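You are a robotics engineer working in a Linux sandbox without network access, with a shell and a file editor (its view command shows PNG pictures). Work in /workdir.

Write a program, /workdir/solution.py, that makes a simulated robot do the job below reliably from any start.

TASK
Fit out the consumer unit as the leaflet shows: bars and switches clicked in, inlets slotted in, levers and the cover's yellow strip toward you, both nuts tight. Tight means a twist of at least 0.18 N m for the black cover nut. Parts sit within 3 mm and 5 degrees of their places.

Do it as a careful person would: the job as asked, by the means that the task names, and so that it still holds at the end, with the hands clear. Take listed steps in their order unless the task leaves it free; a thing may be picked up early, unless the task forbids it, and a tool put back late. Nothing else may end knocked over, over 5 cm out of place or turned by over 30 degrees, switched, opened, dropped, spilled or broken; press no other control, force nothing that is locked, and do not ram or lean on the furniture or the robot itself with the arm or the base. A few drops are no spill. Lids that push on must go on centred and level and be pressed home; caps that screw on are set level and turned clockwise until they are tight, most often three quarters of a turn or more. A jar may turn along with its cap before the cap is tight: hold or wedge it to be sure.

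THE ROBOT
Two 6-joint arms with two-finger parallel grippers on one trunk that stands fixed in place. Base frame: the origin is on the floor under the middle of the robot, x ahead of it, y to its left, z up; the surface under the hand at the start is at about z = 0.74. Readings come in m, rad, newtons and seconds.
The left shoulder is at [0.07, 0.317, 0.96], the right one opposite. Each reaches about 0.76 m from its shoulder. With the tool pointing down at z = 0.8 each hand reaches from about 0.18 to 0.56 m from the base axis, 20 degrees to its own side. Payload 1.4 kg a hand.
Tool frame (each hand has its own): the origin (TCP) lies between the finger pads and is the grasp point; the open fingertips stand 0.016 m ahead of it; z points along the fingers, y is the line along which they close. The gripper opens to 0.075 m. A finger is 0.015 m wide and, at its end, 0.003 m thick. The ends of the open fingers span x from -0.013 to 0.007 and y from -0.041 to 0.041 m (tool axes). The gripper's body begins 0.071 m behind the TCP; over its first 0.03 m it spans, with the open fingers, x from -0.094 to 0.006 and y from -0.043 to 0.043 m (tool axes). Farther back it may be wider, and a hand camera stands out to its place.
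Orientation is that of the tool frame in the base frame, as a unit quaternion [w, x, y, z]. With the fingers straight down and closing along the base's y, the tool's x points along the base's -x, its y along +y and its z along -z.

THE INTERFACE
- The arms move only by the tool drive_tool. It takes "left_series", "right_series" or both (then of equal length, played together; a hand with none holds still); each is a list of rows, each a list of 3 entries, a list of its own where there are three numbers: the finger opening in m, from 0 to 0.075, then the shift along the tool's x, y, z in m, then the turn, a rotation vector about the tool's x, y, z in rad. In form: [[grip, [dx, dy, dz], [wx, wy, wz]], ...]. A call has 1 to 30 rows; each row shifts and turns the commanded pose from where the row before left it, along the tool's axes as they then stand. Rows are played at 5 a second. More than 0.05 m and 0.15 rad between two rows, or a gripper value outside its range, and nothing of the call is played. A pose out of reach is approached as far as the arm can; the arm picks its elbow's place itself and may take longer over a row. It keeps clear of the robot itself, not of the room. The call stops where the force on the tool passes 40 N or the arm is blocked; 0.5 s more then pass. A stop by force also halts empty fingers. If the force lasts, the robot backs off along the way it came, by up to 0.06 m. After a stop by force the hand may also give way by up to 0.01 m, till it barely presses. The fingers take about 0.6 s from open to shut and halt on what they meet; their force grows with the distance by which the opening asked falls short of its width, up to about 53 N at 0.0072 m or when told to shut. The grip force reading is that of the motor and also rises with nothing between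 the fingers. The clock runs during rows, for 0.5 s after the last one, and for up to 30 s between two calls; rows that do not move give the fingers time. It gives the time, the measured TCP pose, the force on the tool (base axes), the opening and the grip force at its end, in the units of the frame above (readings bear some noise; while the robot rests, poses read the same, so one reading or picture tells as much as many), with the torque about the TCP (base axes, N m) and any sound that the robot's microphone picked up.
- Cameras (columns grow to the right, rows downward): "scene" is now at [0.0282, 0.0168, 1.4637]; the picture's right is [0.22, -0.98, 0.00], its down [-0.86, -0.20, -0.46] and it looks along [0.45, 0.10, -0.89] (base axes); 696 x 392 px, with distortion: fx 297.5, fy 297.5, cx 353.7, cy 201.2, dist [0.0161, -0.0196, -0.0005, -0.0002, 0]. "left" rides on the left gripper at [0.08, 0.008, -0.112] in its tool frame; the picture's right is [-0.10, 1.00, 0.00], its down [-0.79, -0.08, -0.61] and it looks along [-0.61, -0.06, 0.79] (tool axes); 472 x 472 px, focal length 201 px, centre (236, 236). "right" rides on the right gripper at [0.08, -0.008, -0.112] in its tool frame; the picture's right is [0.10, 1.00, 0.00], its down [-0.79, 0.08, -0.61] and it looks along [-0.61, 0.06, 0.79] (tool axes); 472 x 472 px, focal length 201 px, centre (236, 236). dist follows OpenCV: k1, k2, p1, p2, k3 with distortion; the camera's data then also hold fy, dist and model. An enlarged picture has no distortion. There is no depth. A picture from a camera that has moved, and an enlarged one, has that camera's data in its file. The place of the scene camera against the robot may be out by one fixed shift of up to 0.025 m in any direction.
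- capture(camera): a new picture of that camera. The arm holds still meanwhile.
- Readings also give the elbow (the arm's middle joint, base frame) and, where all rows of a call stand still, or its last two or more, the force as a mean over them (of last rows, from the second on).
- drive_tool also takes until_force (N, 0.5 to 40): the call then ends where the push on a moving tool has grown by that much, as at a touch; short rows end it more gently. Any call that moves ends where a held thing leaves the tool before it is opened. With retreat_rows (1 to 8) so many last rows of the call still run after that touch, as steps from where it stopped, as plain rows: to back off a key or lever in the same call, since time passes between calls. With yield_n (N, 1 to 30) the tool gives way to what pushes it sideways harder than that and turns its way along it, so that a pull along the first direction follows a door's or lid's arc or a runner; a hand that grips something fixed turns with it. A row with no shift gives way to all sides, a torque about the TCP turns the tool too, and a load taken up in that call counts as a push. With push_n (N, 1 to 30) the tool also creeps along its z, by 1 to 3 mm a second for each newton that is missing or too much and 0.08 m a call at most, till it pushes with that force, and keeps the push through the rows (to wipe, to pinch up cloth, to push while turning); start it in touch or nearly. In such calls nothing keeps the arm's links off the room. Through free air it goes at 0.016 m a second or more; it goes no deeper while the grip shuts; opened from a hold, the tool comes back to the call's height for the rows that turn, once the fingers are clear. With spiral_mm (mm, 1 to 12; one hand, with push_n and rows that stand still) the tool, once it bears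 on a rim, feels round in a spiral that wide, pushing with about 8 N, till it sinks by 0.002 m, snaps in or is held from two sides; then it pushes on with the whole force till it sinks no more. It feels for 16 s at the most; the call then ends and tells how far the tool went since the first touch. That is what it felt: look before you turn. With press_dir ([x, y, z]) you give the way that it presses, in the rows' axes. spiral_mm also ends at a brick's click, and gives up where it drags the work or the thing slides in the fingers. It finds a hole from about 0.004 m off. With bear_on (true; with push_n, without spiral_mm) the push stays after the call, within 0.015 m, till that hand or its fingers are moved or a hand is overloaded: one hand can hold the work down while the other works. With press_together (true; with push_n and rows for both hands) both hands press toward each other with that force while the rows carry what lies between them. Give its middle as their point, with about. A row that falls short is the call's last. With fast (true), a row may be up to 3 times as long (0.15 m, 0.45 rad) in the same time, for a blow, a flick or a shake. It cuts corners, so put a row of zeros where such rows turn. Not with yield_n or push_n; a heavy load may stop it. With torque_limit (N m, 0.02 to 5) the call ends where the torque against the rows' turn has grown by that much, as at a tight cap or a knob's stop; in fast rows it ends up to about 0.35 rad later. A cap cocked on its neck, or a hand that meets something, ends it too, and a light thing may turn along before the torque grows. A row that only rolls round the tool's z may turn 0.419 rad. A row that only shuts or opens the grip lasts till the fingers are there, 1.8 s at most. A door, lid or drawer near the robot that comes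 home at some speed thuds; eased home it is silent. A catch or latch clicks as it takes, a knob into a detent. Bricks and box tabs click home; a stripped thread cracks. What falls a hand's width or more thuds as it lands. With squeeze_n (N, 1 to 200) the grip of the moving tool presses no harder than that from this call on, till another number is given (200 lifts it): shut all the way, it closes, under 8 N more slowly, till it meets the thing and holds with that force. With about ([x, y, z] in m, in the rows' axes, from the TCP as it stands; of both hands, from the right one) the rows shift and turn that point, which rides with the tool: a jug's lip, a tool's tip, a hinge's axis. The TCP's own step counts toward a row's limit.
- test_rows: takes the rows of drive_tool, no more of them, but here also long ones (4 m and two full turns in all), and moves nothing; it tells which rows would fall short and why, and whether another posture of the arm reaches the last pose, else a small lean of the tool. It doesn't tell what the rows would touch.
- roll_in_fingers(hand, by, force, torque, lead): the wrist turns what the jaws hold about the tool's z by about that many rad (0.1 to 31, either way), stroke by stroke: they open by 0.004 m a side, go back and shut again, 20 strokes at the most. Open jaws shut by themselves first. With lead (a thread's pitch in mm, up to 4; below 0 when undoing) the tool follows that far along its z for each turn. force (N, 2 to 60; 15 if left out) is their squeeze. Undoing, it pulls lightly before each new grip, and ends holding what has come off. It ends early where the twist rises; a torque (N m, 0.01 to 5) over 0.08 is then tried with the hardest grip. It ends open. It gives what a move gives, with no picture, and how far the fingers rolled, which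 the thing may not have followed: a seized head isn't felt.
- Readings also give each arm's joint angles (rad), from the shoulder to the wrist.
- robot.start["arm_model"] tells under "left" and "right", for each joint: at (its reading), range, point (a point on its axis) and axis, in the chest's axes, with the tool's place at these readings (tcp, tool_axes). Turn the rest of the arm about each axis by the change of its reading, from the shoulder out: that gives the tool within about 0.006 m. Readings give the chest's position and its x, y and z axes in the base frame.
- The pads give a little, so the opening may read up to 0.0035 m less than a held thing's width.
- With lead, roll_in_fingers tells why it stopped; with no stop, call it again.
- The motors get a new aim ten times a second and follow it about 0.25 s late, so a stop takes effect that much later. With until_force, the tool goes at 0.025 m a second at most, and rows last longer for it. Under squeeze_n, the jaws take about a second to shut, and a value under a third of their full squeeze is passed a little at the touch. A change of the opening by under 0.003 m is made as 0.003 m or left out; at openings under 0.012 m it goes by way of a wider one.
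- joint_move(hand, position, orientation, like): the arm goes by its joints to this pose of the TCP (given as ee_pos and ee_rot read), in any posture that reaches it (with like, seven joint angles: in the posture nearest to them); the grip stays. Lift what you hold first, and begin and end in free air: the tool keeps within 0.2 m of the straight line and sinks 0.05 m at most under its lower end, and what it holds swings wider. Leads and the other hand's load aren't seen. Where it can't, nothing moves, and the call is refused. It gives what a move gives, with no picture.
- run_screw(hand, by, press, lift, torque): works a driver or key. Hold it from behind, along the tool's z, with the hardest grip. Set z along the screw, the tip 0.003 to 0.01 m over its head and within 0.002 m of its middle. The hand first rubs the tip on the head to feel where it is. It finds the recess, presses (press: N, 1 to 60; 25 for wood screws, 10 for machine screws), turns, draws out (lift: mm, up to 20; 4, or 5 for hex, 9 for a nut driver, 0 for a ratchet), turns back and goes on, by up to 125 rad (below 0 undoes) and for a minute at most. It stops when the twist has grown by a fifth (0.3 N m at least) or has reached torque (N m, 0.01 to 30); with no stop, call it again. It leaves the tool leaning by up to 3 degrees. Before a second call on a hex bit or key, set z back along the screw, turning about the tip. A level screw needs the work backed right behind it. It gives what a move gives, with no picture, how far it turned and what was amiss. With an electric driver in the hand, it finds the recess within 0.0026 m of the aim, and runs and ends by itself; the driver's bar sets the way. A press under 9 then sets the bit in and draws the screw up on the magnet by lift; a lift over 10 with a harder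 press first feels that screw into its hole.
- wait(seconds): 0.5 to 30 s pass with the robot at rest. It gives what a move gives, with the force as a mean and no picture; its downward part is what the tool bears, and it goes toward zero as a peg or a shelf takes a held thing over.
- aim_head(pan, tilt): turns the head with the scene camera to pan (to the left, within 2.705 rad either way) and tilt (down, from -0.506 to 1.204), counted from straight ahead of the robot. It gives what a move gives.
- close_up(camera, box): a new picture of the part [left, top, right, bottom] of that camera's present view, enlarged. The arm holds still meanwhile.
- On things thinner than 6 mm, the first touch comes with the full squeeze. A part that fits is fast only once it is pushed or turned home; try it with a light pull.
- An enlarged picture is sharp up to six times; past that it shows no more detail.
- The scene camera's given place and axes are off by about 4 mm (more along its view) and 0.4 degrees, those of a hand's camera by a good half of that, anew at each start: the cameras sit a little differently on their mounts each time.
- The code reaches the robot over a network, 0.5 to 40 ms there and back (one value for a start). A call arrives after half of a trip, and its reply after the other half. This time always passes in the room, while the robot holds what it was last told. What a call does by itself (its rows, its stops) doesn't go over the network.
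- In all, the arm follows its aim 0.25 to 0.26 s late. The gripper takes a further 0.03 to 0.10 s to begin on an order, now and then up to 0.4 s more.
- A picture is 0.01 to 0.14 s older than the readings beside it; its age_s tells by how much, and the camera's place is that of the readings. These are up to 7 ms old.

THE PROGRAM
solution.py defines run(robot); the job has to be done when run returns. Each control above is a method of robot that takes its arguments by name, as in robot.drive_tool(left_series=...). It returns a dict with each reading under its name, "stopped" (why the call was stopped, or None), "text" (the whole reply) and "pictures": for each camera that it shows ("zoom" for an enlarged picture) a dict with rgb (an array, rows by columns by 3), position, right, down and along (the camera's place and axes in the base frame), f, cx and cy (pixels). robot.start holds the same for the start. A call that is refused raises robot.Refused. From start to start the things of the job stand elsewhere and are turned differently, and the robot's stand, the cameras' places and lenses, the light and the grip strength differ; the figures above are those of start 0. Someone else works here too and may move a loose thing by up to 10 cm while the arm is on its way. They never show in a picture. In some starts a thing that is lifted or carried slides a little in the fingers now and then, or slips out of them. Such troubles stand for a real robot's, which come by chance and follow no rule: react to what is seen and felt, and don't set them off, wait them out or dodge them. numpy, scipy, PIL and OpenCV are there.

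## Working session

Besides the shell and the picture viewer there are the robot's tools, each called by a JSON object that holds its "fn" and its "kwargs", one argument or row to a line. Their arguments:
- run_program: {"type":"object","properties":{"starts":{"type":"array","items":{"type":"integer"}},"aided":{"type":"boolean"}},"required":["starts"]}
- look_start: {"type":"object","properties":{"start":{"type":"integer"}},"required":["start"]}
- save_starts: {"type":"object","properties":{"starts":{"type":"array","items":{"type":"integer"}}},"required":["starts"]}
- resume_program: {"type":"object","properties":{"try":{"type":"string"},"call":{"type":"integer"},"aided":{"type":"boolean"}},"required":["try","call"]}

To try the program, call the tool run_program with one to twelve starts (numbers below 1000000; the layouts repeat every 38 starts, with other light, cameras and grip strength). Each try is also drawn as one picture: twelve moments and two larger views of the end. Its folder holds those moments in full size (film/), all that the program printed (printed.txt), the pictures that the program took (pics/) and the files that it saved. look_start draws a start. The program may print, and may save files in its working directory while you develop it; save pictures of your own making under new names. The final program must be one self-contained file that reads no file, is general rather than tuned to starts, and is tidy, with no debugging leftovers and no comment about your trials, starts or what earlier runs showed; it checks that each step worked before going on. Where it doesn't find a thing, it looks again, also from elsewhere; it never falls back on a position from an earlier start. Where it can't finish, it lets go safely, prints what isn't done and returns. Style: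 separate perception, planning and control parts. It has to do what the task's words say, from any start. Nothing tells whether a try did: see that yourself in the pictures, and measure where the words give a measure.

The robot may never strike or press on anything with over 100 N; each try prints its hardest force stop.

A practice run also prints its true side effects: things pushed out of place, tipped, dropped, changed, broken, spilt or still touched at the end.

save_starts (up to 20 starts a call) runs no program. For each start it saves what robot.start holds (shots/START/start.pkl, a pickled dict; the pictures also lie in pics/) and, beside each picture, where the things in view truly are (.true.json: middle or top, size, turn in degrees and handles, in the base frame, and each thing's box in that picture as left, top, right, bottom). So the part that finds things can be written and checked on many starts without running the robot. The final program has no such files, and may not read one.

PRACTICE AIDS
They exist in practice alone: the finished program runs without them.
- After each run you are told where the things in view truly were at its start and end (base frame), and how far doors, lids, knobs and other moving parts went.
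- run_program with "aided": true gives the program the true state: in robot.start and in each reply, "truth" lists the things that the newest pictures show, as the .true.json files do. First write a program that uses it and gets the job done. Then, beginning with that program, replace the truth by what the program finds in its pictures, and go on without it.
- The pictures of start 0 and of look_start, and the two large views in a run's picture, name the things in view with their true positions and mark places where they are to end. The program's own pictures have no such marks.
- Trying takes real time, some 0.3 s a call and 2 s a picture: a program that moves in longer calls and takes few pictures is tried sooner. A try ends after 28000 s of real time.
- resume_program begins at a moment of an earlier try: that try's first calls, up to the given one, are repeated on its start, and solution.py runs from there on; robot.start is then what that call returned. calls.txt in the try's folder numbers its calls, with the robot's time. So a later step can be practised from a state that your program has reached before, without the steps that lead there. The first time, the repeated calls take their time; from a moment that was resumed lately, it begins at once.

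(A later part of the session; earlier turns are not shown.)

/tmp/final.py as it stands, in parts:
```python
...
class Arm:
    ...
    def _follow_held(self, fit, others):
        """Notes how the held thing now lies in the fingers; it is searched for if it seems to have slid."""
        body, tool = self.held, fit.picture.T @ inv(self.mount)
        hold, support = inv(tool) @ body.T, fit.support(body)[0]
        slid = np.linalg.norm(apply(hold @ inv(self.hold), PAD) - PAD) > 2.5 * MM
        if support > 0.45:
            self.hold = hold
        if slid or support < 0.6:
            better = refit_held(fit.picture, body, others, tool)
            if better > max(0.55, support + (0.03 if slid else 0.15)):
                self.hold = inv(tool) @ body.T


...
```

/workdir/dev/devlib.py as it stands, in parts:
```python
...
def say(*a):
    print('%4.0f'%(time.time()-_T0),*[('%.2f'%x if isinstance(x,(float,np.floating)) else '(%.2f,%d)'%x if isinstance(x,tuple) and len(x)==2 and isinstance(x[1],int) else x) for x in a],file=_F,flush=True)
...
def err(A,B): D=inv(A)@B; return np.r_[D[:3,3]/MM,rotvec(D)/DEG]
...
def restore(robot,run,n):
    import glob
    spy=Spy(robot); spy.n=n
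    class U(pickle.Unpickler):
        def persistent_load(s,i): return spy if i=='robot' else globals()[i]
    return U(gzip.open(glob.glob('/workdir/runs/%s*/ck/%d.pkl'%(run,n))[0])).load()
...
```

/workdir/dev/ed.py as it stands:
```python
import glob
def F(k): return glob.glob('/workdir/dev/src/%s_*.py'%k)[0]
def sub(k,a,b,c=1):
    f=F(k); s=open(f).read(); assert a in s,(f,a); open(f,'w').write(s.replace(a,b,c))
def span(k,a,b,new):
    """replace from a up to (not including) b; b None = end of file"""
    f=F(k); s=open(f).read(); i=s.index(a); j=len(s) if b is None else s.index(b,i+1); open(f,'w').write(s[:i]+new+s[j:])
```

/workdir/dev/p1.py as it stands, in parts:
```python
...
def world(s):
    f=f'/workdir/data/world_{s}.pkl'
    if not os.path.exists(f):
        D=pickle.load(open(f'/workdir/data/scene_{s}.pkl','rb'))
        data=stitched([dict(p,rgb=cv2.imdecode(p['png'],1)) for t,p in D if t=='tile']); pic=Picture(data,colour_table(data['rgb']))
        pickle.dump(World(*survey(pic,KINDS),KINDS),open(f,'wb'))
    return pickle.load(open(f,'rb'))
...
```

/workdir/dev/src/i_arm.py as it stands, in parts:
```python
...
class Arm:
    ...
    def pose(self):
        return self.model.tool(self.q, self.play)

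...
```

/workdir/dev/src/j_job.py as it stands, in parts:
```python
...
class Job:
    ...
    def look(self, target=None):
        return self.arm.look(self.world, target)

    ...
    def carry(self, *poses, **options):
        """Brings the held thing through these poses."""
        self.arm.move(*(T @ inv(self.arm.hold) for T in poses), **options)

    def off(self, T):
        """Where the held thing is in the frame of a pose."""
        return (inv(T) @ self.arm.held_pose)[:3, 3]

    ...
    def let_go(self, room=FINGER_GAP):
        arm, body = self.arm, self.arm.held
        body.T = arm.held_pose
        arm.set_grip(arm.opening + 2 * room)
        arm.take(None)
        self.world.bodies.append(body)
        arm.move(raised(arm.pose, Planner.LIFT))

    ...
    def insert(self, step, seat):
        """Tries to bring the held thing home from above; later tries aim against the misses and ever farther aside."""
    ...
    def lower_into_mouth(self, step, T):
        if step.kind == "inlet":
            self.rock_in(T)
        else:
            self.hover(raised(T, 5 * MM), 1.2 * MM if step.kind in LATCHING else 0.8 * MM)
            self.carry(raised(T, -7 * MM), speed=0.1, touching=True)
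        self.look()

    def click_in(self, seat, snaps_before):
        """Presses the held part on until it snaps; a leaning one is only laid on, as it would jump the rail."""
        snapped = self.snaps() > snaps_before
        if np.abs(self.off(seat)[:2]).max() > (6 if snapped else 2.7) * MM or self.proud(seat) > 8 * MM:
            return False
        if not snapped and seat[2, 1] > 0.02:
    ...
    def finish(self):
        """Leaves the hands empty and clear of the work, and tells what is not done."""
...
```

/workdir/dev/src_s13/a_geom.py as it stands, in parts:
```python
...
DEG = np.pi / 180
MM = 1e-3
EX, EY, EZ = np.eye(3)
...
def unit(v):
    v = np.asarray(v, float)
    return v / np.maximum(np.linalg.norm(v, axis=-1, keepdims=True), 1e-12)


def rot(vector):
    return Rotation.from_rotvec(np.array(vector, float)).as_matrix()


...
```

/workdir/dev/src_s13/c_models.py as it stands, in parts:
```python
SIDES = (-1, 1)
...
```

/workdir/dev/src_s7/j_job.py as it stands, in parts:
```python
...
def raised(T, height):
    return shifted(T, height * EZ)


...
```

View /tmp/m.png

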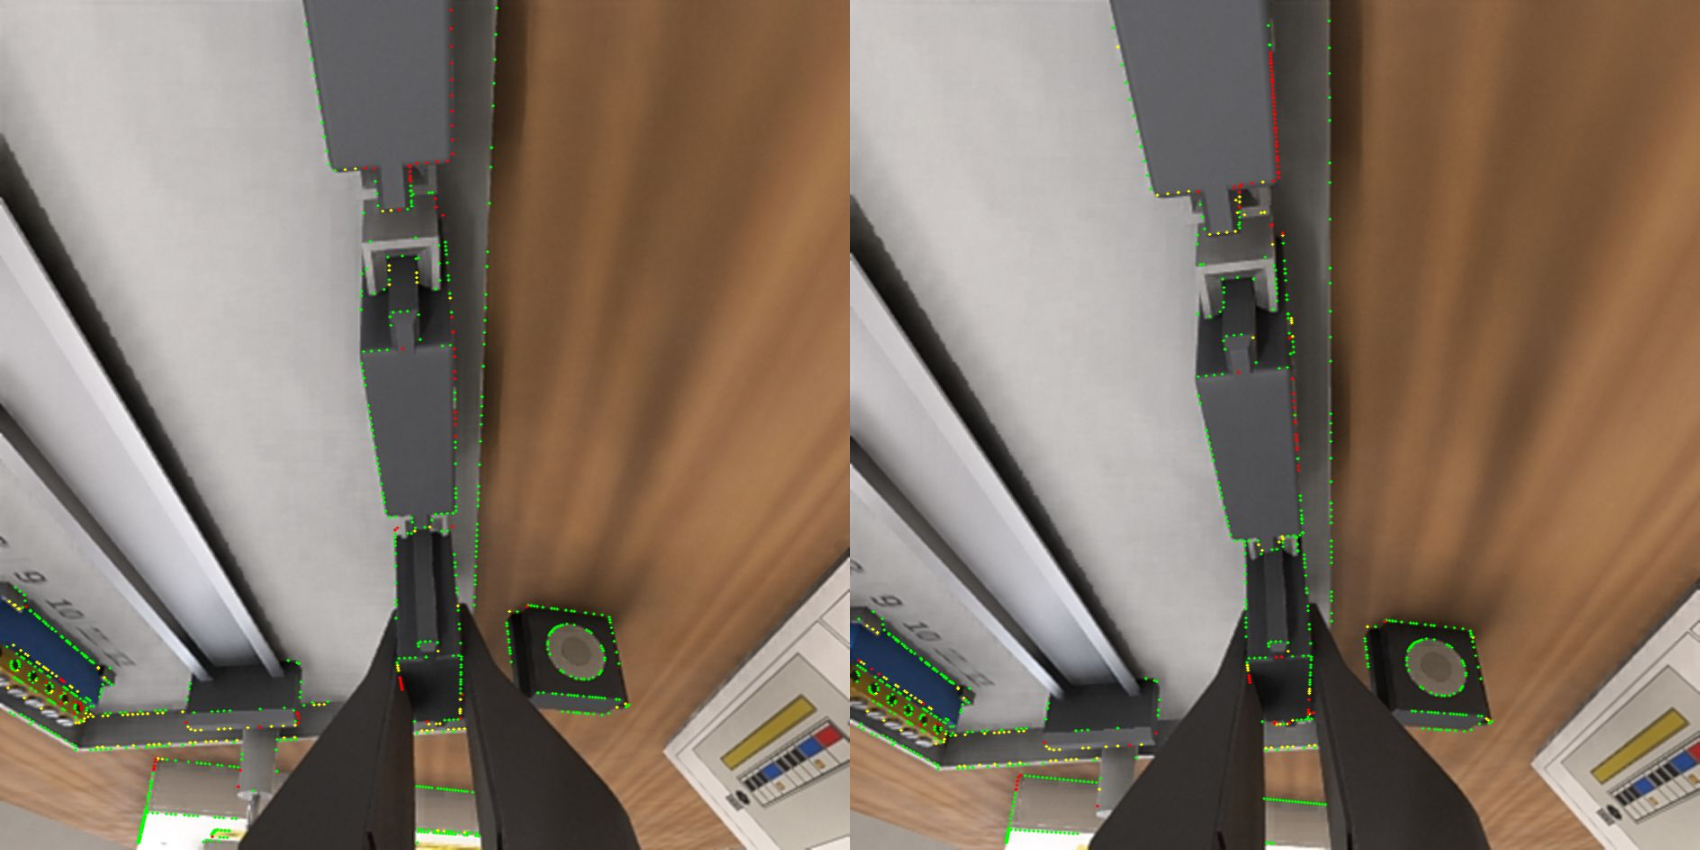

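```bash
cd /workdir/dev; cat > _e.py <<'E'
from ed import *
sub('j','''            self.carry(raised(T, -7 * MM), speed=0.1, touching=True)
        self.look()
''','''            self.carry(raised(T, -7 * MM), speed=0.1, touching=True)
        self.look()
        for side in SIDES if step.kind == "inlet" else ():  # it may sit askew in the fingers, which hardly shows
            if self.off(T)[2] > -2.5 * MM and np.linalg.norm(self.off(T)[:2]) < 3.5 * MM:
                self.carry(T @ pose(-7 * MM * EZ, rot(side * 4 * DEG * EZ)), speed=0.15, touching=True)
                self.look()
                say("  twisted", side, self.off(T) / MM)
''')
E
python3 _e.py; cat > exp23.py <<'E'

def run(robot):
  S=int(''.join(itertools.takewhile(str.isdigit,os.getcwd().split('start')[-1])))
  job,step,move=restore(robot,*{148:('050_start148',300),110:('049_start110',335)}[S]); arm=job.arm
  try:
    seat=move.target
    drop = (seat - job.world.unit.T @ step.place)[2, 3]
    step=step._replace(mouth=max(step.mouth - drop, 0))
    for k in range(3):
        say('RESULT',job.insert(step,seat),err(seat,arm.held_pose),arm.force)
        if k<2: job.carry(raised(seat, step.mouth + 12 * MM)); job.look()
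    job.let_go()
  except Exception: say(traceback.format_exc())
  finish()
E
./build.sh exp23.py; sed -n '/def lower_into_mouth/,/def click_in/p' src/j_job.py
```

```text
    def lower_into_mouth(self, step, T):
        if step.kind == "inlet":
            self.rock_in(T)
        else:
            self.hover(raised(T, 5 * MM), 1.2 * MM if step.kind in LATCHING else 0.8 * MM)
            self.carry(raised(T, -7 * MM), speed=0.1, touching=True)
        self.look()
        for side in SIDES if step.kind == "inlet" else ():  # it may sit askew in the fingers, which hardly shows
            if self.off(T)[2] > -2.5 * MM and np.linalg.norm(self.off(T)[:2]) < 3.5 * MM:
                self.carry(T @ pose(-7 * MM * EZ, rot(side * 4 * DEG * EZ)), speed=0.15, touching=True)
                self.look()
                say("  twisted", side, self.off(T) / MM)

    def click_in(self, seat, snaps_before):
```

{"fn": "resume_program", "kwargs": {
  "try": "050_start148",
  "call": 300
}}

```text
start 148: the program ran to its end; ended at 517 s after 30 calls; force stops 0; side effects: none; picture: runs/053_start148/film.png
truly, at the start (base frame, m): cable inlet middle [0.556, 0.235, 0.758], turned -97.0 degrees; cable inlet middle [0.271, 0.258, 0.758], turned -92.0 degrees; cable inlet middle [0.61, 0.024, 0.758], turned 171.0 degrees; cable inlet middle [0.547, -0.08, 0.758], turned -172.0 degrees; white front cover middle [0.525, -0.286, 0.763], turned 161.0 degrees; red main switch middle [0.622, 0.458, 0.758], turned 177.0 degrees; blue earth leakage switch middle [0.35, 0.601, 0.758], turned 153.0 degrees; narrow circuit breaker middle [0.513, 0.321, 0.776], turned -47.0 degrees; narrow circuit breaker middle [0.466, 0.466, 0.776], turned -71.0 degrees; narrow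 circuit breaker middle [0.333, 0.438, 0.776], turned -85.0 degrees; blue earth leakage switch middle [0.196, 0.404, 0.758], turned 171.0 degrees; narrow circuit breaker middle [0.313, 0.386, 0.776], turned -83.0 degrees; narrow circuit breaker middle [0.414, 0.4, 0.776], turned -86.0 degrees; narrow circuit breaker middle [0.392, 0.323, 0.776], turned -71.0 degrees; green earth bar middle [0.297, 0.152, 0.746], turned 70.0 degrees; blue neutral bar middle [0.465, 0.534, 0.746], turned -128.0 degrees
truly, at the end (base frame, m): cable inlet middle [0.54, 0.138, 0.762], turned -80.0 degrees; cable inlet middle [0.53, 0.193, 0.762], turned -80.0 degrees; cable inlet middle [0.61, 0.024, 0.758], turned 171.0 degrees; cable inlet middle [0.549, 0.083, 0.762], turned -80.0 degrees; white front cover middle [0.525, -0.286, 0.763], turned 161.0 degrees; red main switch middle [0.622, 0.458, 0.758], turned 177.0 degrees; blue earth leakage switch middle [0.35, 0.601, 0.758], turned 153.0 degrees; narrow circuit breaker middle [0.466, 0.466, 0.776], turned -71.0 degrees; narrow circuit breaker middle [0.333, 0.438, 0.776], turned -85.0 degrees; narrow circuit breaker middle [0.392, 0.323, 0.776], turned -71.0 degrees; green earth bar middle [0.387, 0.164, 0.756], turned -80.0 degrees; blue neutral bar middle [0.414, 0.007, 0.756], turned -80.0 degrees; blue neutral bar middle [0.401, 0.086, 0.756], turned -80.0 degrees; black cover nut middle [0.32, 0.272, 0.753], turned 146.0 degrees; leaflet middle [0.78, 0.114, 0.873], turned -81.0 degrees
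```

{"fn": "resume_program", "kwargs": {
  "try": "049_start110",
  "call": 335
}}

```text
start 110: the program ran to its end; ended at 568 s after 41 calls; force stops 0; side effects: none; picture: runs/054_start110/film.png
truly, at the start (base frame, m): cable inlet middle [0.556, 0.235, 0.758], turned -97.0 degrees; cable inlet middle [0.271, 0.258, 0.758], turned -92.0 degrees; cable inlet middle [0.61, 0.024, 0.758], turned 171.0 degrees; cable inlet middle [0.547, -0.08, 0.758], turned -172.0 degrees; white front cover middle [0.525, -0.286, 0.763], turned 161.0 degrees; red main switch middle [0.622, 0.458, 0.758], turned 177.0 degrees; blue earth leakage switch middle [0.35, 0.601, 0.758], turned 153.0 degrees; narrow circuit breaker middle [0.513, 0.321, 0.776], turned -47.0 degrees; narrow circuit breaker middle [0.466, 0.466, 0.776], turned -71.0 degrees; narrow circuit breaker middle [0.333, 0.438, 0.776], turned -85.0 degrees; blue earth leakage switch middle [0.196, 0.404, 0.758], turned 171.0 degrees; narrow circuit breaker middle [0.313, 0.386, 0.776], turned -83.0 degrees; narrow circuit breaker middle [0.414, 0.4, 0.776], turned -86.0 degrees; narrow circuit breaker middle [0.392, 0.323, 0.776], turned -71.0 degrees; green earth bar middle [0.297, 0.152, 0.746], turned 70.0 degrees; blue neutral bar middle [0.465, 0.534, 0.746], turned -128.0 degrees
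truly, at the end (base frame, m): cable inlet middle [0.54, 0.138, 0.762], turned -81.0 degrees; cable inlet middle [0.53, 0.193, 0.762], turned -80.0 degrees; cable inlet middle [0.558, 0.028, 0.762], turned 100.0 degrees; cable inlet middle [0.549, 0.083, 0.762], turned -80.0 degrees; white front cover middle [0.525, -0.286, 0.763], turned 161.0 degrees; red main switch middle [0.622, 0.458, 0.758], turned 177.0 degrees; blue earth leakage switch middle [0.35, 0.601, 0.758], turned 153.0 degrees; narrow circuit breaker middle [0.513, 0.321, 0.776], turned -47.0 degrees; narrow circuit breaker middle [0.466, 0.466, 0.776], turned -71.0 degrees; narrow circuit breaker middle [0.333, 0.438, 0.776], turned -85.0 degrees; blue earth leakage switch middle [0.196, 0.404, 0.758], turned 171.0 degrees; narrow circuit breaker middle [0.313, 0.386, 0.776], turned -83.0 degrees; narrow circuit breaker middle [0.414, 0.4, 0.776], turned -86.0 degrees; narrow circuit breaker middle [0.392, 0.323, 0.776], turned -71.0 degrees; green earth bar middle [0.387, 0.164, 0.756], turned -80.0 degrees; blue neutral bar middle [0.414, 0.007, 0.756], turned -80.0 degrees
```

```bash
cd /workdir/runs; grep -hv look 053_start148/log.txt 054*/log.txt | cut -c1-200
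```

```text
   2   hover [-1.5  0.1 -0.3  0.0  0.2 -0.1]
   3   hover [ 0.6  0.6  1.2  0.1 -0.0 -0.1]
  10   twisted -1 [-0.8 -1.0 -7.0]
  10   seen [-0.8 -1.0 16.3 -0.8  0.1 -3.8] bend 0.78
  12   seat [-0.9 -1.3  4.4 -0.1  0.3 -1.8]
  13   seat [-1.3 -1.6 -2.0 -0.0  0.3 -1.6]
  13 RESULT True [-1.3 -1.6 -2.0 -0.0  0.3 -1.6] [0.0 1.7 8.1]
  18   hover [ 1.9  1.3  2.2  0.2 -0.3 -0.1]
  19   hover [ 0.7  0.8 -0.6  0.2 -0.2 -0.0]
  27   twisted -1 [-1.5 -1.1 -7.9]
  27   seen [-1.5 -1.1 15.4 -0.9  0.3 -3.9] bend 0.78
  29   seat [-1.2 -1.9  6.0  0.1  0.2 -1.8]
  30   seat [-1.3 -1.8  1.8  0.1  0.3 -1.8]
  30 RESULT True [-1.3 -1.8  1.8  0.1  0.3 -1.8] [3.3 0.3 6.0]
  35   hover [-1.3  1.7  1.3  0.6  0.3 -0.1]
  36   hover [-0.6 -1.1  0.3 -0.2  0.2  0.1]
  43   twisted -1 [-2.0 -1.0 -8.7]
  43   seen [-2.0 -1.0 14.6 -0.6  0.6 -3.9] bend 0.79
  45   seat [-1.7 -1.8  5.7  0.2  0.3 -1.9]
  46   seat [-1.6 -1.5  2.6  0.2  0.3 -1.8]
  46 RESULT True [-1.6 -1.5  2.6  0.2  0.3 -1.8] [-0.2  2.1  5.1]
 310   hover [ 2.2  2.1  1.2  0.2 -0.4  0.0]
 311   hover [-2.1 -0.5 -1.2 -0.2  0.3 -0.0]
 312   hover [-0.8  0.2 -1.1 -0.1  0.1  0.1]
 317   seen [-1.2 -0.5 17.6  0.2  0.1 -1.2] bend 0.77
 318   seat [-1.1 -1.3 12.2  0.0  0.2 -1.0]
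 320   seat [-0.9 -0.8  6.1  0.2  0.1 -1.1]
 320 RESULT True [-0.9 -0.8  6.1  0.2  0.1 -1.1] [-2.3  3.4  4.8]
 325   hover [ 1.3  2.3  2.9  0.3 -0.1 -0.0]
 326   hover [-0.7  0.1 -1.3  0.1 -0.1  0.2]
 332   twisted -1 [-0.8 -0.1 -2.1]
 335   twisted 1 [-1.8 -0.5 -6.2]
 335   seen [-1.8 -0.5 17.1  1.6  0.4 -1.4] bend 0.88
 337   seat [-1.0 -0.1 14.3  0.5 -0.3 -1.4]
 339   seat [-0.0 -1.3 11.7  0.4 -0.2 -1.6]
 339 RESULT True [-0.0 -1.3 11.7  0.4 -0.2 -1.6] [-2.1  3.6  8.1]
 344   hover [ 0.2  2.5  0.0  0.2 -0.0  0.2]
 345   hover [ 0.7  1.0  0.6 -0.0 -0.1  0.1]
 352   twisted -1 [3.6 3.5 0.8]
 352   seen [ 3.6  3.5 24.1  1.1 -0.6 -3.7] bend 0.74
 357   hover [-1.7 -0.8 -1.5 -0.3  0.4  0.1]
 358   hover [-0.3  0.1  0.5 -0.1  0.1  0.1]
 363   twisted -1 [ 0.1  0.7 -2.1]
 366   twisted 1 [-0.5  0.3 -5.9]
 366   seen [-2.1 -0.6 17.4  1.7  0.0 -1.9] bend 0.89
 368   seat [-0.1 -1.6 14.5  0.6 -0.1 -2.0]
 370   seat [-0.8 -2.1  8.4  0.5  0.0 -2.0]
 370 RESULT True [-0.8 -2.1  8.4  0.5  0.0 -2.0] [-7.5  4.9  7.4]
```

```bash
cd /workdir/runs; grep -H "refit" 04[1-9]*/log.txt 050*/log.txt | awk '{ for(i=1;i<=NF;i++) if($i=="refit"){s=$(i+1);b=$(i+2);sl=$(i+3)}; if (b>0.45 && b<=0.55 && b>s+(sl=="True"?0.03:0.15)) print }' | cut -c1-140 | head -40
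```

```text
050_start124/log.txt:1038   refit 0.32 0.55 False [ 1.6  0.5 -7.3  0.4 -1.8 -0.1]
050_start124/log.txt:1042   refit 0.33 0.55 False [ 1.5  0.6 -7.5  0.5 -1.6 -0.4]
```

```bash
cd /workdir/dev; cat > _e.py <<'E'
from ed import *
sub('i','if better > max(0.55, support','if better > max(0.5, support')
E
python3 _e.py; cp -r src src_s14; python3 final.py; sed -n 1,200p ../solution.py
```

```text
used once: ['run']
undefined: []
attrs never read: []
2643 lines; over 130: 0
"""Fits out a consumer unit with two arms: bars, inlets, switches, cover and nuts.

The file has five parts: geometry, models of the things, perception, planning, control.
Poses are 4 x 4 matrices; lengths are in metres unless a model table says millimetres.
"""
import collections
import contextlib
import copy
import functools
import itertools

import cv2
import numpy as np
from scipy.spatial import ConvexHull
from scipy.spatial.transform import Rotation

# ======================================================================================
# Geometry and arm kinematics
# ======================================================================================

DEG = np.pi / 180
MM = 1e-3
EX, EY, EZ = np.eye(3)
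HANDS = ("left", "right")
TABLE_Z = 0.74
RANDOM = np.random.default_rng(0)


def unit(v):
    v = np.asarray(v, float)
    return v / np.maximum(np.linalg.norm(v, axis=-1, keepdims=True), 1e-12)


def rot(vector):
    return Rotation.from_rotvec(np.array(vector, float)).as_matrix()


def rotvec(matrix):
    return Rotation.from_matrix(matrix[..., :3, :3]).as_rotvec()


def pose(position=(0, 0, 0), rotation=np.eye(3)):
    position, rotation = np.asarray(position, float), np.asarray(rotation, float)
    T = np.zeros(np.broadcast_shapes(position.shape[:-1], rotation.shape[:-2]) + (4, 4))
    T[..., :3, :3], T[..., :3, 3], T[..., 3, 3] = rotation, position, 1
    return T


def inv(T):
    R = np.swapaxes(T[..., :3, :3], -1, -2)
    return pose(-(R @ T[..., :3, 3:])[..., 0], R)


def apply(T, points):
    return np.asarray(points, float) @ T[:3, :3].T + T[:3, 3]


def apply_each(poses, points):
    return points @ np.swapaxes(poses[..., :3, :3], -1, -2) + poses[..., None, :3, 3]


def shifted(T, shift):
    """T moved by a vector that is given in the outer frame."""
    return pose(shift) @ T


def raised(T, height):
    return shifted(T, height * EZ)


def turned(T, vector, about=None):
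    """T turned by a rotation vector about a point, both given in the outer frame."""
    about = T[:3, 3] if about is None else np.asarray(about, float)
    R = rot(vector)
    return pose(about - R @ about, R) @ T


def between(A, B, fractions):
    """Poses on the straight way from A to B."""
    s = np.asarray(fractions, float)[..., None]
    turn = rotvec(B[:3, :3] @ A[:3, :3].T)
    return pose(A[:3, 3] + s * (B[:3, 3] - A[:3, 3]), rot(s * turn) @ A[:3, :3])


def gap(A, B):
    """Distance and angle between two poses."""
    return (float(np.linalg.norm(A[:3, 3] - B[:3, 3])),
            float(np.linalg.norm(rotvec(A[:3, :3] @ B[:3, :3].T))))


def lever(offset):
    """The matrix that takes a small shift and turn over to a point at this offset."""
    return np.block([[np.eye(3), np.cross(np.eye(3), offset).T], [np.zeros((3, 3)), np.eye(3)]])


def wrap(angle):
    return (angle + np.pi) % (2 * np.pi) - np.pi


class Kinematics:
    """Closed-form kinematics of one arm, for whole arrays of poses or joint angles at once.

    The six angles are: swing, shoulder, elbow, wrist pitch, wrist yaw, roll. With all of them
    at zero the upper arm is upright, and forearm and tool point ahead.
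    """
    SHOULDER_OUT, UPPER, FORE, FORE_UP, WRIST = 0.02, 0.264, 0.245, 0.06, 0.074
    WRIST_IN_TOOL = np.array([-0.044, 0.0, -0.1663])
    TOOL_AT_ZERO = np.array([[0.0, 0, 1], [0, 1, 0], [-1, 0, 0]])
    STIFFNESS = np.array([80.0, 80, 80, 10, 10, 10])
    FOLD = np.array([0, -0.5, 1, -0.5, 0, 0])  # bends the elbow and keeps the directions of arm and tool
    JOINTS = [0, 1, 3, 4, 5, 6]
    READING_AT_ZERO = np.array([0, 0, np.pi / 2, 0, np.pi / 2, 0])

    def __init__(self, hand, arm_model, chest):
        self.sign = np.array([-1, 1, 1, 1, 1, -1] if hand == "left" else [1, 1, 1, 1, -1, 1])
        self.camera_skew = 0.1 if hand == "left" else -0.1
        points = np.array(arm_model["point"]) + chest
        self.root = np.array([points[0, 0], points[0, 1], points[1, 2]])
        ends = self.from_reading(np.array(arm_model["range"]).T)
        self.low, self.high = ends.min(0), ends.max(0)

    def from_reading(self, reading):
        return (np.asarray(reading)[..., self.JOINTS] - self.READING_AT_ZERO) * self.sign

    def chain(self, q):
        """Points on the six joints, their axes, and the tool's pose."""
        q = np.asarray(q, float)
        axes_at_zero = (EZ, EY, EY, EY, EZ, EX)
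        links = (self.SHOULDER_OUT * EX, self.UPPER * EZ, self.FORE * EX + self.FORE_UP * EZ,
                 self.WRIST * EX, 0 * EX, -self.TOOL_AT_ZERO @ self.WRIST_IN_TOOL)
        R = np.broadcast_to(np.eye(3), q.shape[:-1] + (3, 3))
        p = np.broadcast_to(self.root, q.shape[:-1] + (3,))
        points, axes = [], []
        for j in range(6):
            points.append(p)
            axes.append(R @ axes_at_zero[j])
            R = R @ rot(q[..., j, None].reshape(-1, 1) * axes_at_zero[j]).reshape(R.shape)
            p = p + R @ links[j]
        return np.stack(points, -2), np.stack(axes, -2), pose(p, R @ self.TOOL_AT_ZERO)

    def forward(self, q):
        return self.chain(q)[2]

    def bend(self, q):
        """The elbow's angle from straight."""
        return q[..., 2] + np.pi / 2 - np.arctan2(self.FORE_UP, self.FORE)

    def jacobian(self, q):
        """Shift and turn of the tool for a unit turn of each joint."""
        points, axes, T = self.chain(q)
        return np.vstack([np.cross(axes, T[:3, 3] - points).T, axes.T])

    def weight_torques(self, q):
        """The torques that the arm's own weight puts on its joints."""
        points, axes, T = self.chain(q)
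        weights = ((15, points[1:3].mean(0), 1), (15, (points[2] + 2 * points[3]) / 3, 2),
                   (4, points[4] + 0.04 * axes[4], 3), (8, apply(T, (-0.04, 0, -0.09)), 5))
        return sum((np.cross(place - points, -weight * EZ) * axes).sum(1) * (np.arange(6) <= link)
                   for weight, place, link in weights)

    def give(self, q, point):
        """How far each joint gives for a newton along x, y and z at a point of the tool."""
        points, axes, T = self.chain(q)
        return np.cross(axes, apply(T, point) - points) / self.STIFFNESS[:, None]

    def room(self, q, offsets):
        """How far (rad) the readings, and the true angles as well, keep from the nearest limit."""
        return np.minimum(q + np.minimum(offsets, 0) - self.low, self.high - q - np.maximum(offsets, 0)).min(-1)

    def inverse(self, T, offsets):
        """Joint angles, less offsets, for tool poses, and their room; a straight elbow is a limit, too."""
        R = T[..., :3, :3]
        wrist = T[..., :3, 3] + R @ self.WRIST_IN_TOOL - self.root
        swing = np.arctan2(wrist[..., 1], wrist[..., 0])
        zero = np.zeros_like(swing)
        out = np.stack([np.cos(swing), np.sin(swing), zero], -1)
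        side = np.stack([-np.sin(swing), np.cos(swing), zero], -1)
        z = R[..., 2]
        pitch = np.arctan2(-z[..., 2], (z * out).sum(-1))
        yaw = np.arcsin(np.clip((z * side).sum(-1), -1, 1))
        down = -(out * np.sin(pitch)[..., None] + EZ * np.cos(pitch)[..., None])
        roll = np.arctan2(-(R[..., 1] * down).sum(-1), (R[..., 0] * down).sum(-1))
        r = np.hypot(wrist[..., 0], wrist[..., 1]) - self.SHOULDER_OUT - self.WRIST * np.cos(pitch)
        h = wrist[..., 2] + self.WRIST * np.sin(pitch)
        fore = np.hypot(self.FORE, self.FORE_UP)
        cosine = (r * r + h * h - self.UPPER ** 2 - fore ** 2) / (2 * self.UPPER * fore)
        bend = np.arccos(np.clip(cosine, -1, 1))
        shoulder = np.arctan2(r, h) - np.arctan2(fore * np.sin(bend), self.UPPER + fore * np.cos(bend))
        elbow = bend - np.pi / 2 + np.arctan2(self.FORE_UP, self.FORE)
        q = np.stack([swing, shoulder, elbow, wrap(pitch - shoulder - elbow), yaw, roll], -1) - offsets
        room = np.minimum(self.room(q, offsets), bend / 2)
        return q, np.where(np.abs(cosine) <= 1, room, np.minimum(room, 1 - np.abs(cosine)))


# ======================================================================================
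# Models: every thing is a union of coloured convex solids
# ======================================================================================

WOOD, WHITE, GREY, SLATE = (140, 96, 60), (215, 210, 202), (160, 160, 156), (72, 72, 73)
BLACK, STEEL, BRASS, YELLOW = (45, 44, 44), (135, 130, 120), (150, 108, 30), (215, 175, 50)
```

```bash
cd /workdir; grep -nE '#|"""' solution.py | grep -v "=====" | sed -E 's/^([0-9]+):.*(  # .*)$/\1:\2/' | sed -E 's/:\s+/: /' | cut -c1-150 | sed -n 1,190p; grep -niE "start [0-9]|trial|debug|truth|open\(" solution.py
```

```text
1:"""Fits out a consumer unit with two arms: bars, inlets, switches, cover and nuts.
5:"""
18:# Geometry and arm kinematics
63: """T moved by a vector that is given in the outer frame."""
72: """T turned by a rotation vector about a point, both given in the outer frame."""
79: """Poses on the straight way from A to B."""
86: """Distance and angle between two poses."""
92: """The matrix that takes a small shift and turn over to a point at this offset."""
101: """Closed-form kinematics of one arm, for whole arrays of poses or joint angles at once.
105: """
110: # bends the elbow and keeps the directions of arm and tool
126: """Points on the six joints, their axes, and the tool's pose."""
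145: """The elbow's angle from straight."""
149: """Shift and turn of the tool for a unit turn of each joint."""
154: """The torques that the arm's own weight puts on its joints."""
162: """How far each joint gives for a newton along x, y and z at a point of the tool."""
167: """How far (rad) the readings, and the true angles as well, keep from the nearest limit."""
171: """Joint angles, less offsets, for tool poses, and their room; a straight elbow is a limit, too."""
196:# Models: every thing is a union of coloured convex solids
205: """A convex solid through rings of points (mm), which run anticlockwise, lowest first."""
210: # whether its edges are exact and steady enough to be fitted
216: """Planes (normal, offset), and edges (two ends, two face normals, smooth or not)."""
232: """A level rectangle; x and y are half sizes or (from, to) pairs."""
249: """Solids packed into arrays, with points sampled along their edges."""
279: """How far points are from the boxes round the solids; only roughly beyond `far`."""
291: """A thing of some kind at a pose."""
296: # of a wide switch: how much more red than blue was seen on it
309: # their numbers among a switch's solids
311:# Places in the unit's frame (mm): x runs along the rail to the right, y away from the robot.
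320: """A rail switch standing on its feet, with the lever toward -y."""
354: """The cover with its window and the collar round it; the yellow strip lies toward -y."""
366: """Two U-shaped guides with a lead-in, which take a part by its ends."""
397: """A finger as its hand's camera sees it, in the tool's axes and with the pad at y = 0."""
419: """The pose of a thing that rests on the table with this axis up and its middle over x, y."""
427:# Perception: fitting the models' edges to pictures
430:# Brightness and two colour differences, from relative changes of red, green and blue.
438: """The palette entry with the nearest hue; DARK for dark shades of white."""
445: """The class of every colour for the camera that took this picture of the wooden table."""
456: """A picture without distortion; T is the camera's pose (x right, y down, z along)."""
478: """About so many pixels, evenly spread over the part of the picture that holds these points."""
508: """The image read at an array (rows, columns, 2) of places."""
514: """The solids of some bodies as one camera sees them, ready for ray casting."""
528: # metal may look like wood
538: """For each pixel: the solid seen there (-1 for the table), its depth, its shaded colour."""
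557: """Points on the visible edges of some bodies, with the change of colour due across each."""
558: # pixels to either side at which the colours are compared
591: """Follows the present poses of the bodies and of the camera."""
600: """The points, and how many pixels each moves across its edge for a shift in space."""
607: """How far across each edge the picture shows it, and how clearly (0 to 1)."""
628: """A rigid motion that some bodies or cameras may share, with its spread beforehand."""
645: """For each point: 1 if it moves against the camera, -1 if the camera does, else 0."""
651: """The freedom of a thing that rests on a level surface."""
656: """The freedom of a held thing; none along the camera's view, which a picture tells badly."""
663: """Moves bodies and cameras, within their freedoms, until the edges lie on the pictures'."""
664: # neighbouring points on an edge do not tell independent things
700: """The share of these bodies' visible edge points that the pictures confirm, and their count."""
706:# Perception: finding things on the table
717: """One picture's data from enlarged parts of the same view."""
732: """How well a body's colours match the picture: the share, and a weighted area (cm2)."""
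739: # a colour may not show on such a face
746: """Whether two bodies would take up the same room."""
761: """Fits a body anew from several starting poses, leaves it at the best one and gives its support."""
781: """Fits a thing that may have slid between the pads or, less likely, swung there."""
790: """Fits a thing that may lean on others, from ever more distant starting poses."""
802: """How much darker a switch's nose is where its lever should be than on the other side; 0 if that is not in view."""
813: """Settles the side of a switch's lever and notes how red it is; the outline tells neither."""
823: """Whether a switch that is in plain view has its lever on the due side and in the due colour."""
830: """Makes the reddest of the wide switches the main one."""
837: """Searches a picture, laid flat on the table's plane, for the top views of things."""
865: """For each cell, bits for its colour class and for the directions of the edges near it."""
875: """Points on a resting thing with their colour bits, and points on its edges with their normals' angles."""
898: """The best matching places of a thing that rests with this axis up, away from those taken."""
935: """Bodies of the listed kinds, as far as the picture shows them beside those known."""
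962: """The best fit near a guess; rows of holes and screws also fit one step further on."""
975: """The one large thing of this kind, in a picture whose camera may be higher or lower than given."""
987: """The robot's own plate in the frame of a scene picture, by its front and side edges."""
1001: """The table's outline, the things on it and the trunk; sets the camera's height and tilt right on the way."""
1020:# Perception: where a hand truly is
1025: """Learns from the hand's camera how the true tool pose differs from the motors' readings.
1030: """
1052: """The motion, about the arm's root, that the stretch of this posture adds."""
1057: """The matrix that turns the filter's values into errors of the joint angles."""
1067: """Joints' points and axes and the tool's pose for many readings, without sag, play and stretch."""
1073: """Readings for many tool poses, without sag, play and stretch, and their room to the limits."""
1078: """The same, but allowing for the length that a stretched arm loses."""
1094: """Forgets the local rest as the joints move away."""
1109: """The covariance, if the arm is taken to have slipped so many times beyond what is usual."""
1115: """A root of the covariance of the tool's shift and turn."""
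1123: """Takes in that the tool was seen at T; `left` is the covariance left, in units of the doubt."""
1134: """Moves a badly known camera until the picture shows wood where the table is bare."""
1156: """What is known of the table and of the things on it."""
1160: # where the missing things were last known to be
1161: # where things have ever seemed to be gone
1179: """The part that sits in a step's place, or None."""
1192: """Counts a thing as lost that is not seen in its place."""
1197: """Whether a thing has seemed to be gone from its place, and yet has been found there again."""
1201: """Counts the loose things as lost in whose place the picture shows bare table; but only once for each place."""
1215: """Counts the loose things as lost whose edges the picture does not show."""
1227: """Spots all over the table, weighted by how likely a thing lies there that the scene picture missed."""
1240: """How far points lie inside the table's edge."""
1244: """The shift that brings a thing out from under the trunk."""
1250: """Whether a thing could rest at T, on the table and clear of all others."""
1258:# Planning: grasps, set-downs and ways
1261: # the point of the tool that is put on a pinch
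1271: """Where a thing can be held: closing axis, width, points (mm), cost to carry and to mount it so."""
1296: """Pinches at the very edge of a lying bar or switch, good enough to drag it: at its foot, an end or its top."""
1306: """All grasps of one kind of thing, as arrays over (pinch and side, tilt)."""
1319: # the fingers should not rub the nose of the neighbour on the left
1325: """Whether the open gripper keeps clear of the thing, at these poses in the thing's frame."""
1333: """Spheres that fill the shut gripper: centre, radius, and the side to which each opens."""
1363: """Centres and radii, margins included, of spheres round gripper, wrist and forearm."""
1372: """How far hand and load keep from the upper arm, and the hand from the trunk as the robot reckons it, less a margin."""
1383: """For each set of spheres, its distance from each body, up to `far`."""
1398: """The poses in which a thing looks and fits as in this one."""
1404: """Tool poses turned about the upright through their pads."""
1413:# A pose of a thing along its way. With a skew, the fingers come at an angle and turn the thing as they shut.
1419: """Finds the cheapest chain of grasps and set-downs that brings a thing to its place."""
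1423: # steps of tilt at which a thing may be let go, and their costs
1427: # hands and tool poses that have failed
1430: """Roomy places on the table, well apart, within easy reach and clear of the moves that are waiting."""
1454: """Poses in which the thing could be set down on the way: as it rests now, or upright."""
1461: """What it costs an arm to take these poses; infinite where it cannot."""
1469: """Costs over (stage, hand, pinch, tilt) as far as the arms' reach, the table and the thing decide them."""
1488: """The room between the arm and each body; the last is the trunk, which overhangs the table."""
1497: """The same for grasps at a stage; where a thing is taken, nothing may be caught between the fingers either."""
1505: """Adds to one stage's costs what it takes to pass close by bodies or to move them away."""
1521: """Where a part can be let go. To gain reach it may be high or lean toward the robot; it then settles."""
1527: # of the front foot, as the switch tips upright
1538: """A slanted hand presses badly, and its camera then sees a nut's bore or an inlet's length badly."""
1544: """Where a thing can be taken, set down on the way and mounted."""
1549: """What it costs to move each of these bodies out of the way."""
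1553: """Adds to the costs of the grasps that are like those which have failed."""
1561: """The cheaper of lifting a thing and dragging it; or None."""
1566: """The costs over (start, hand, pinch, tilt) of taking a thing among these others."""
1574: """The loose things that would be much harder to take once a part is in its place."""
1585: """A move that pulls a far, lying bar or switch nearer; or None."""
1609: """The first move toward a place in the unit, or else out of the way; `keep` maps things to their waiting moves."""
1644: """A hand and a pose in which its shut fingertips bear on a point from above; or None."""
1658: """A hand, and the tool's poses in the nut's frame for a long clockwise stroke; or None."""
1672: """The cost of the best chain, the poses along it, and its first grasp."""
1690: """Finds a way through free air for one arm and what it holds."""
1692: # how far a held thing may slide down in the fingers
1693: # bounds of postures to look from
1698: # points on the held thing, in the tool's frame
1708: """A posture above this one with nothing lower than the height, leaning outward if need be."""
1718: """By how much moving spheres lack room; near the ends they need no more than they have there."""
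1726: """The way through these corners, rounded off, and by how much it lacks room."""
1738: """A way on which the held thing goes straight and no higher than it has to; or None."""
1749: """Joint angles from start to goal, or None."""
1769: """Random postures, high enough for an arm that is badly known, and how well each shows each point."""
1782:# Control: one arm
1787: """A step did not work as planned."""
1791: """Learns how far the command has to lead each joint.
1795: """
1797: # of the tool's command
1822: """Sets some of the values anew."""
1828: """Drives one arm to true poses in spite of its friction, and keeps track of what it holds."""
1830: # the part of the hand camera's view above the gripper's body
1865: """Notes that the hand now holds this body, or nothing."""
1872: """Goes to these joint angles by the robot's own way; only for free air."""
1881: """Notes that the robot has set its command by itself, near the pose that it reads."""
1886: """Plays commanded joint angles as rows of the tool; rows count to four decimals."""
1905: """Brings the joints' readings along a way, easing in and out and leading them by their friction."""
1932: """Lets a nearly straight arm end by stretching; else its friction would take a side by chance."""
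1940: """The readings at which the tool gets to T from here, with the play taken up on the way."""
1946: """Brings the tool through these poses in straight lines."""
1954: """Turns a gripped thing through these poses; tells whether it has stopped the hand or thrown it off."""
1964: """Adds a force at a point of the tool to what the tool bears on."""
1988: """Corrects where the camera sits on the gripper."""
1995: """Measures the tool, what it holds and a loose target; gives the picture's fit."""
2002: # a lone thing may have been moved
2030: """Finds out in which of these ways the held thing lies in the fingers."""
2036: """Notes how the held thing now lies in the fingers; it is searched for if it seems to have slid."""
2049: """The scene camera, aimed at the table once and for all."""
2059: """The table, put together from so many enlarged parts."""
2070:# Control: the job
2073: # mouth: the height at which it meets its guides
2077: """The parts in the leaflet's order, with their places in the unit's frame."""
2094: # with this squeeze the fingers slip before the thread can strip
2103: """Takes the arms out of the view, finds the things and gets to know both hands."""
2128: """Makes this hand the working one; the other keeps out of the way."""
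2131: # a stop of the other arm changes this one's command, too
2135: """Finds where a hand truly is, from postures that are far apart."""
2181: """Looks for missing things with the hands' cameras, in the likeliest places first."""
2203: """Checks all things on the table anew and searches for those that are missing."""
2211: """Notes that the working hand has failed at this pose, so that the next try differs."""
2215: """Looks with the hand's and the scene camera before the hand goes down."""
2227: """Brings the held thing through these poses."""
2231: """Where the held thing is in the frame of a pose."""
2235: """Makes sure of a loose thing's place, and of a switch's kind and side; tells whether these were as known."""
```

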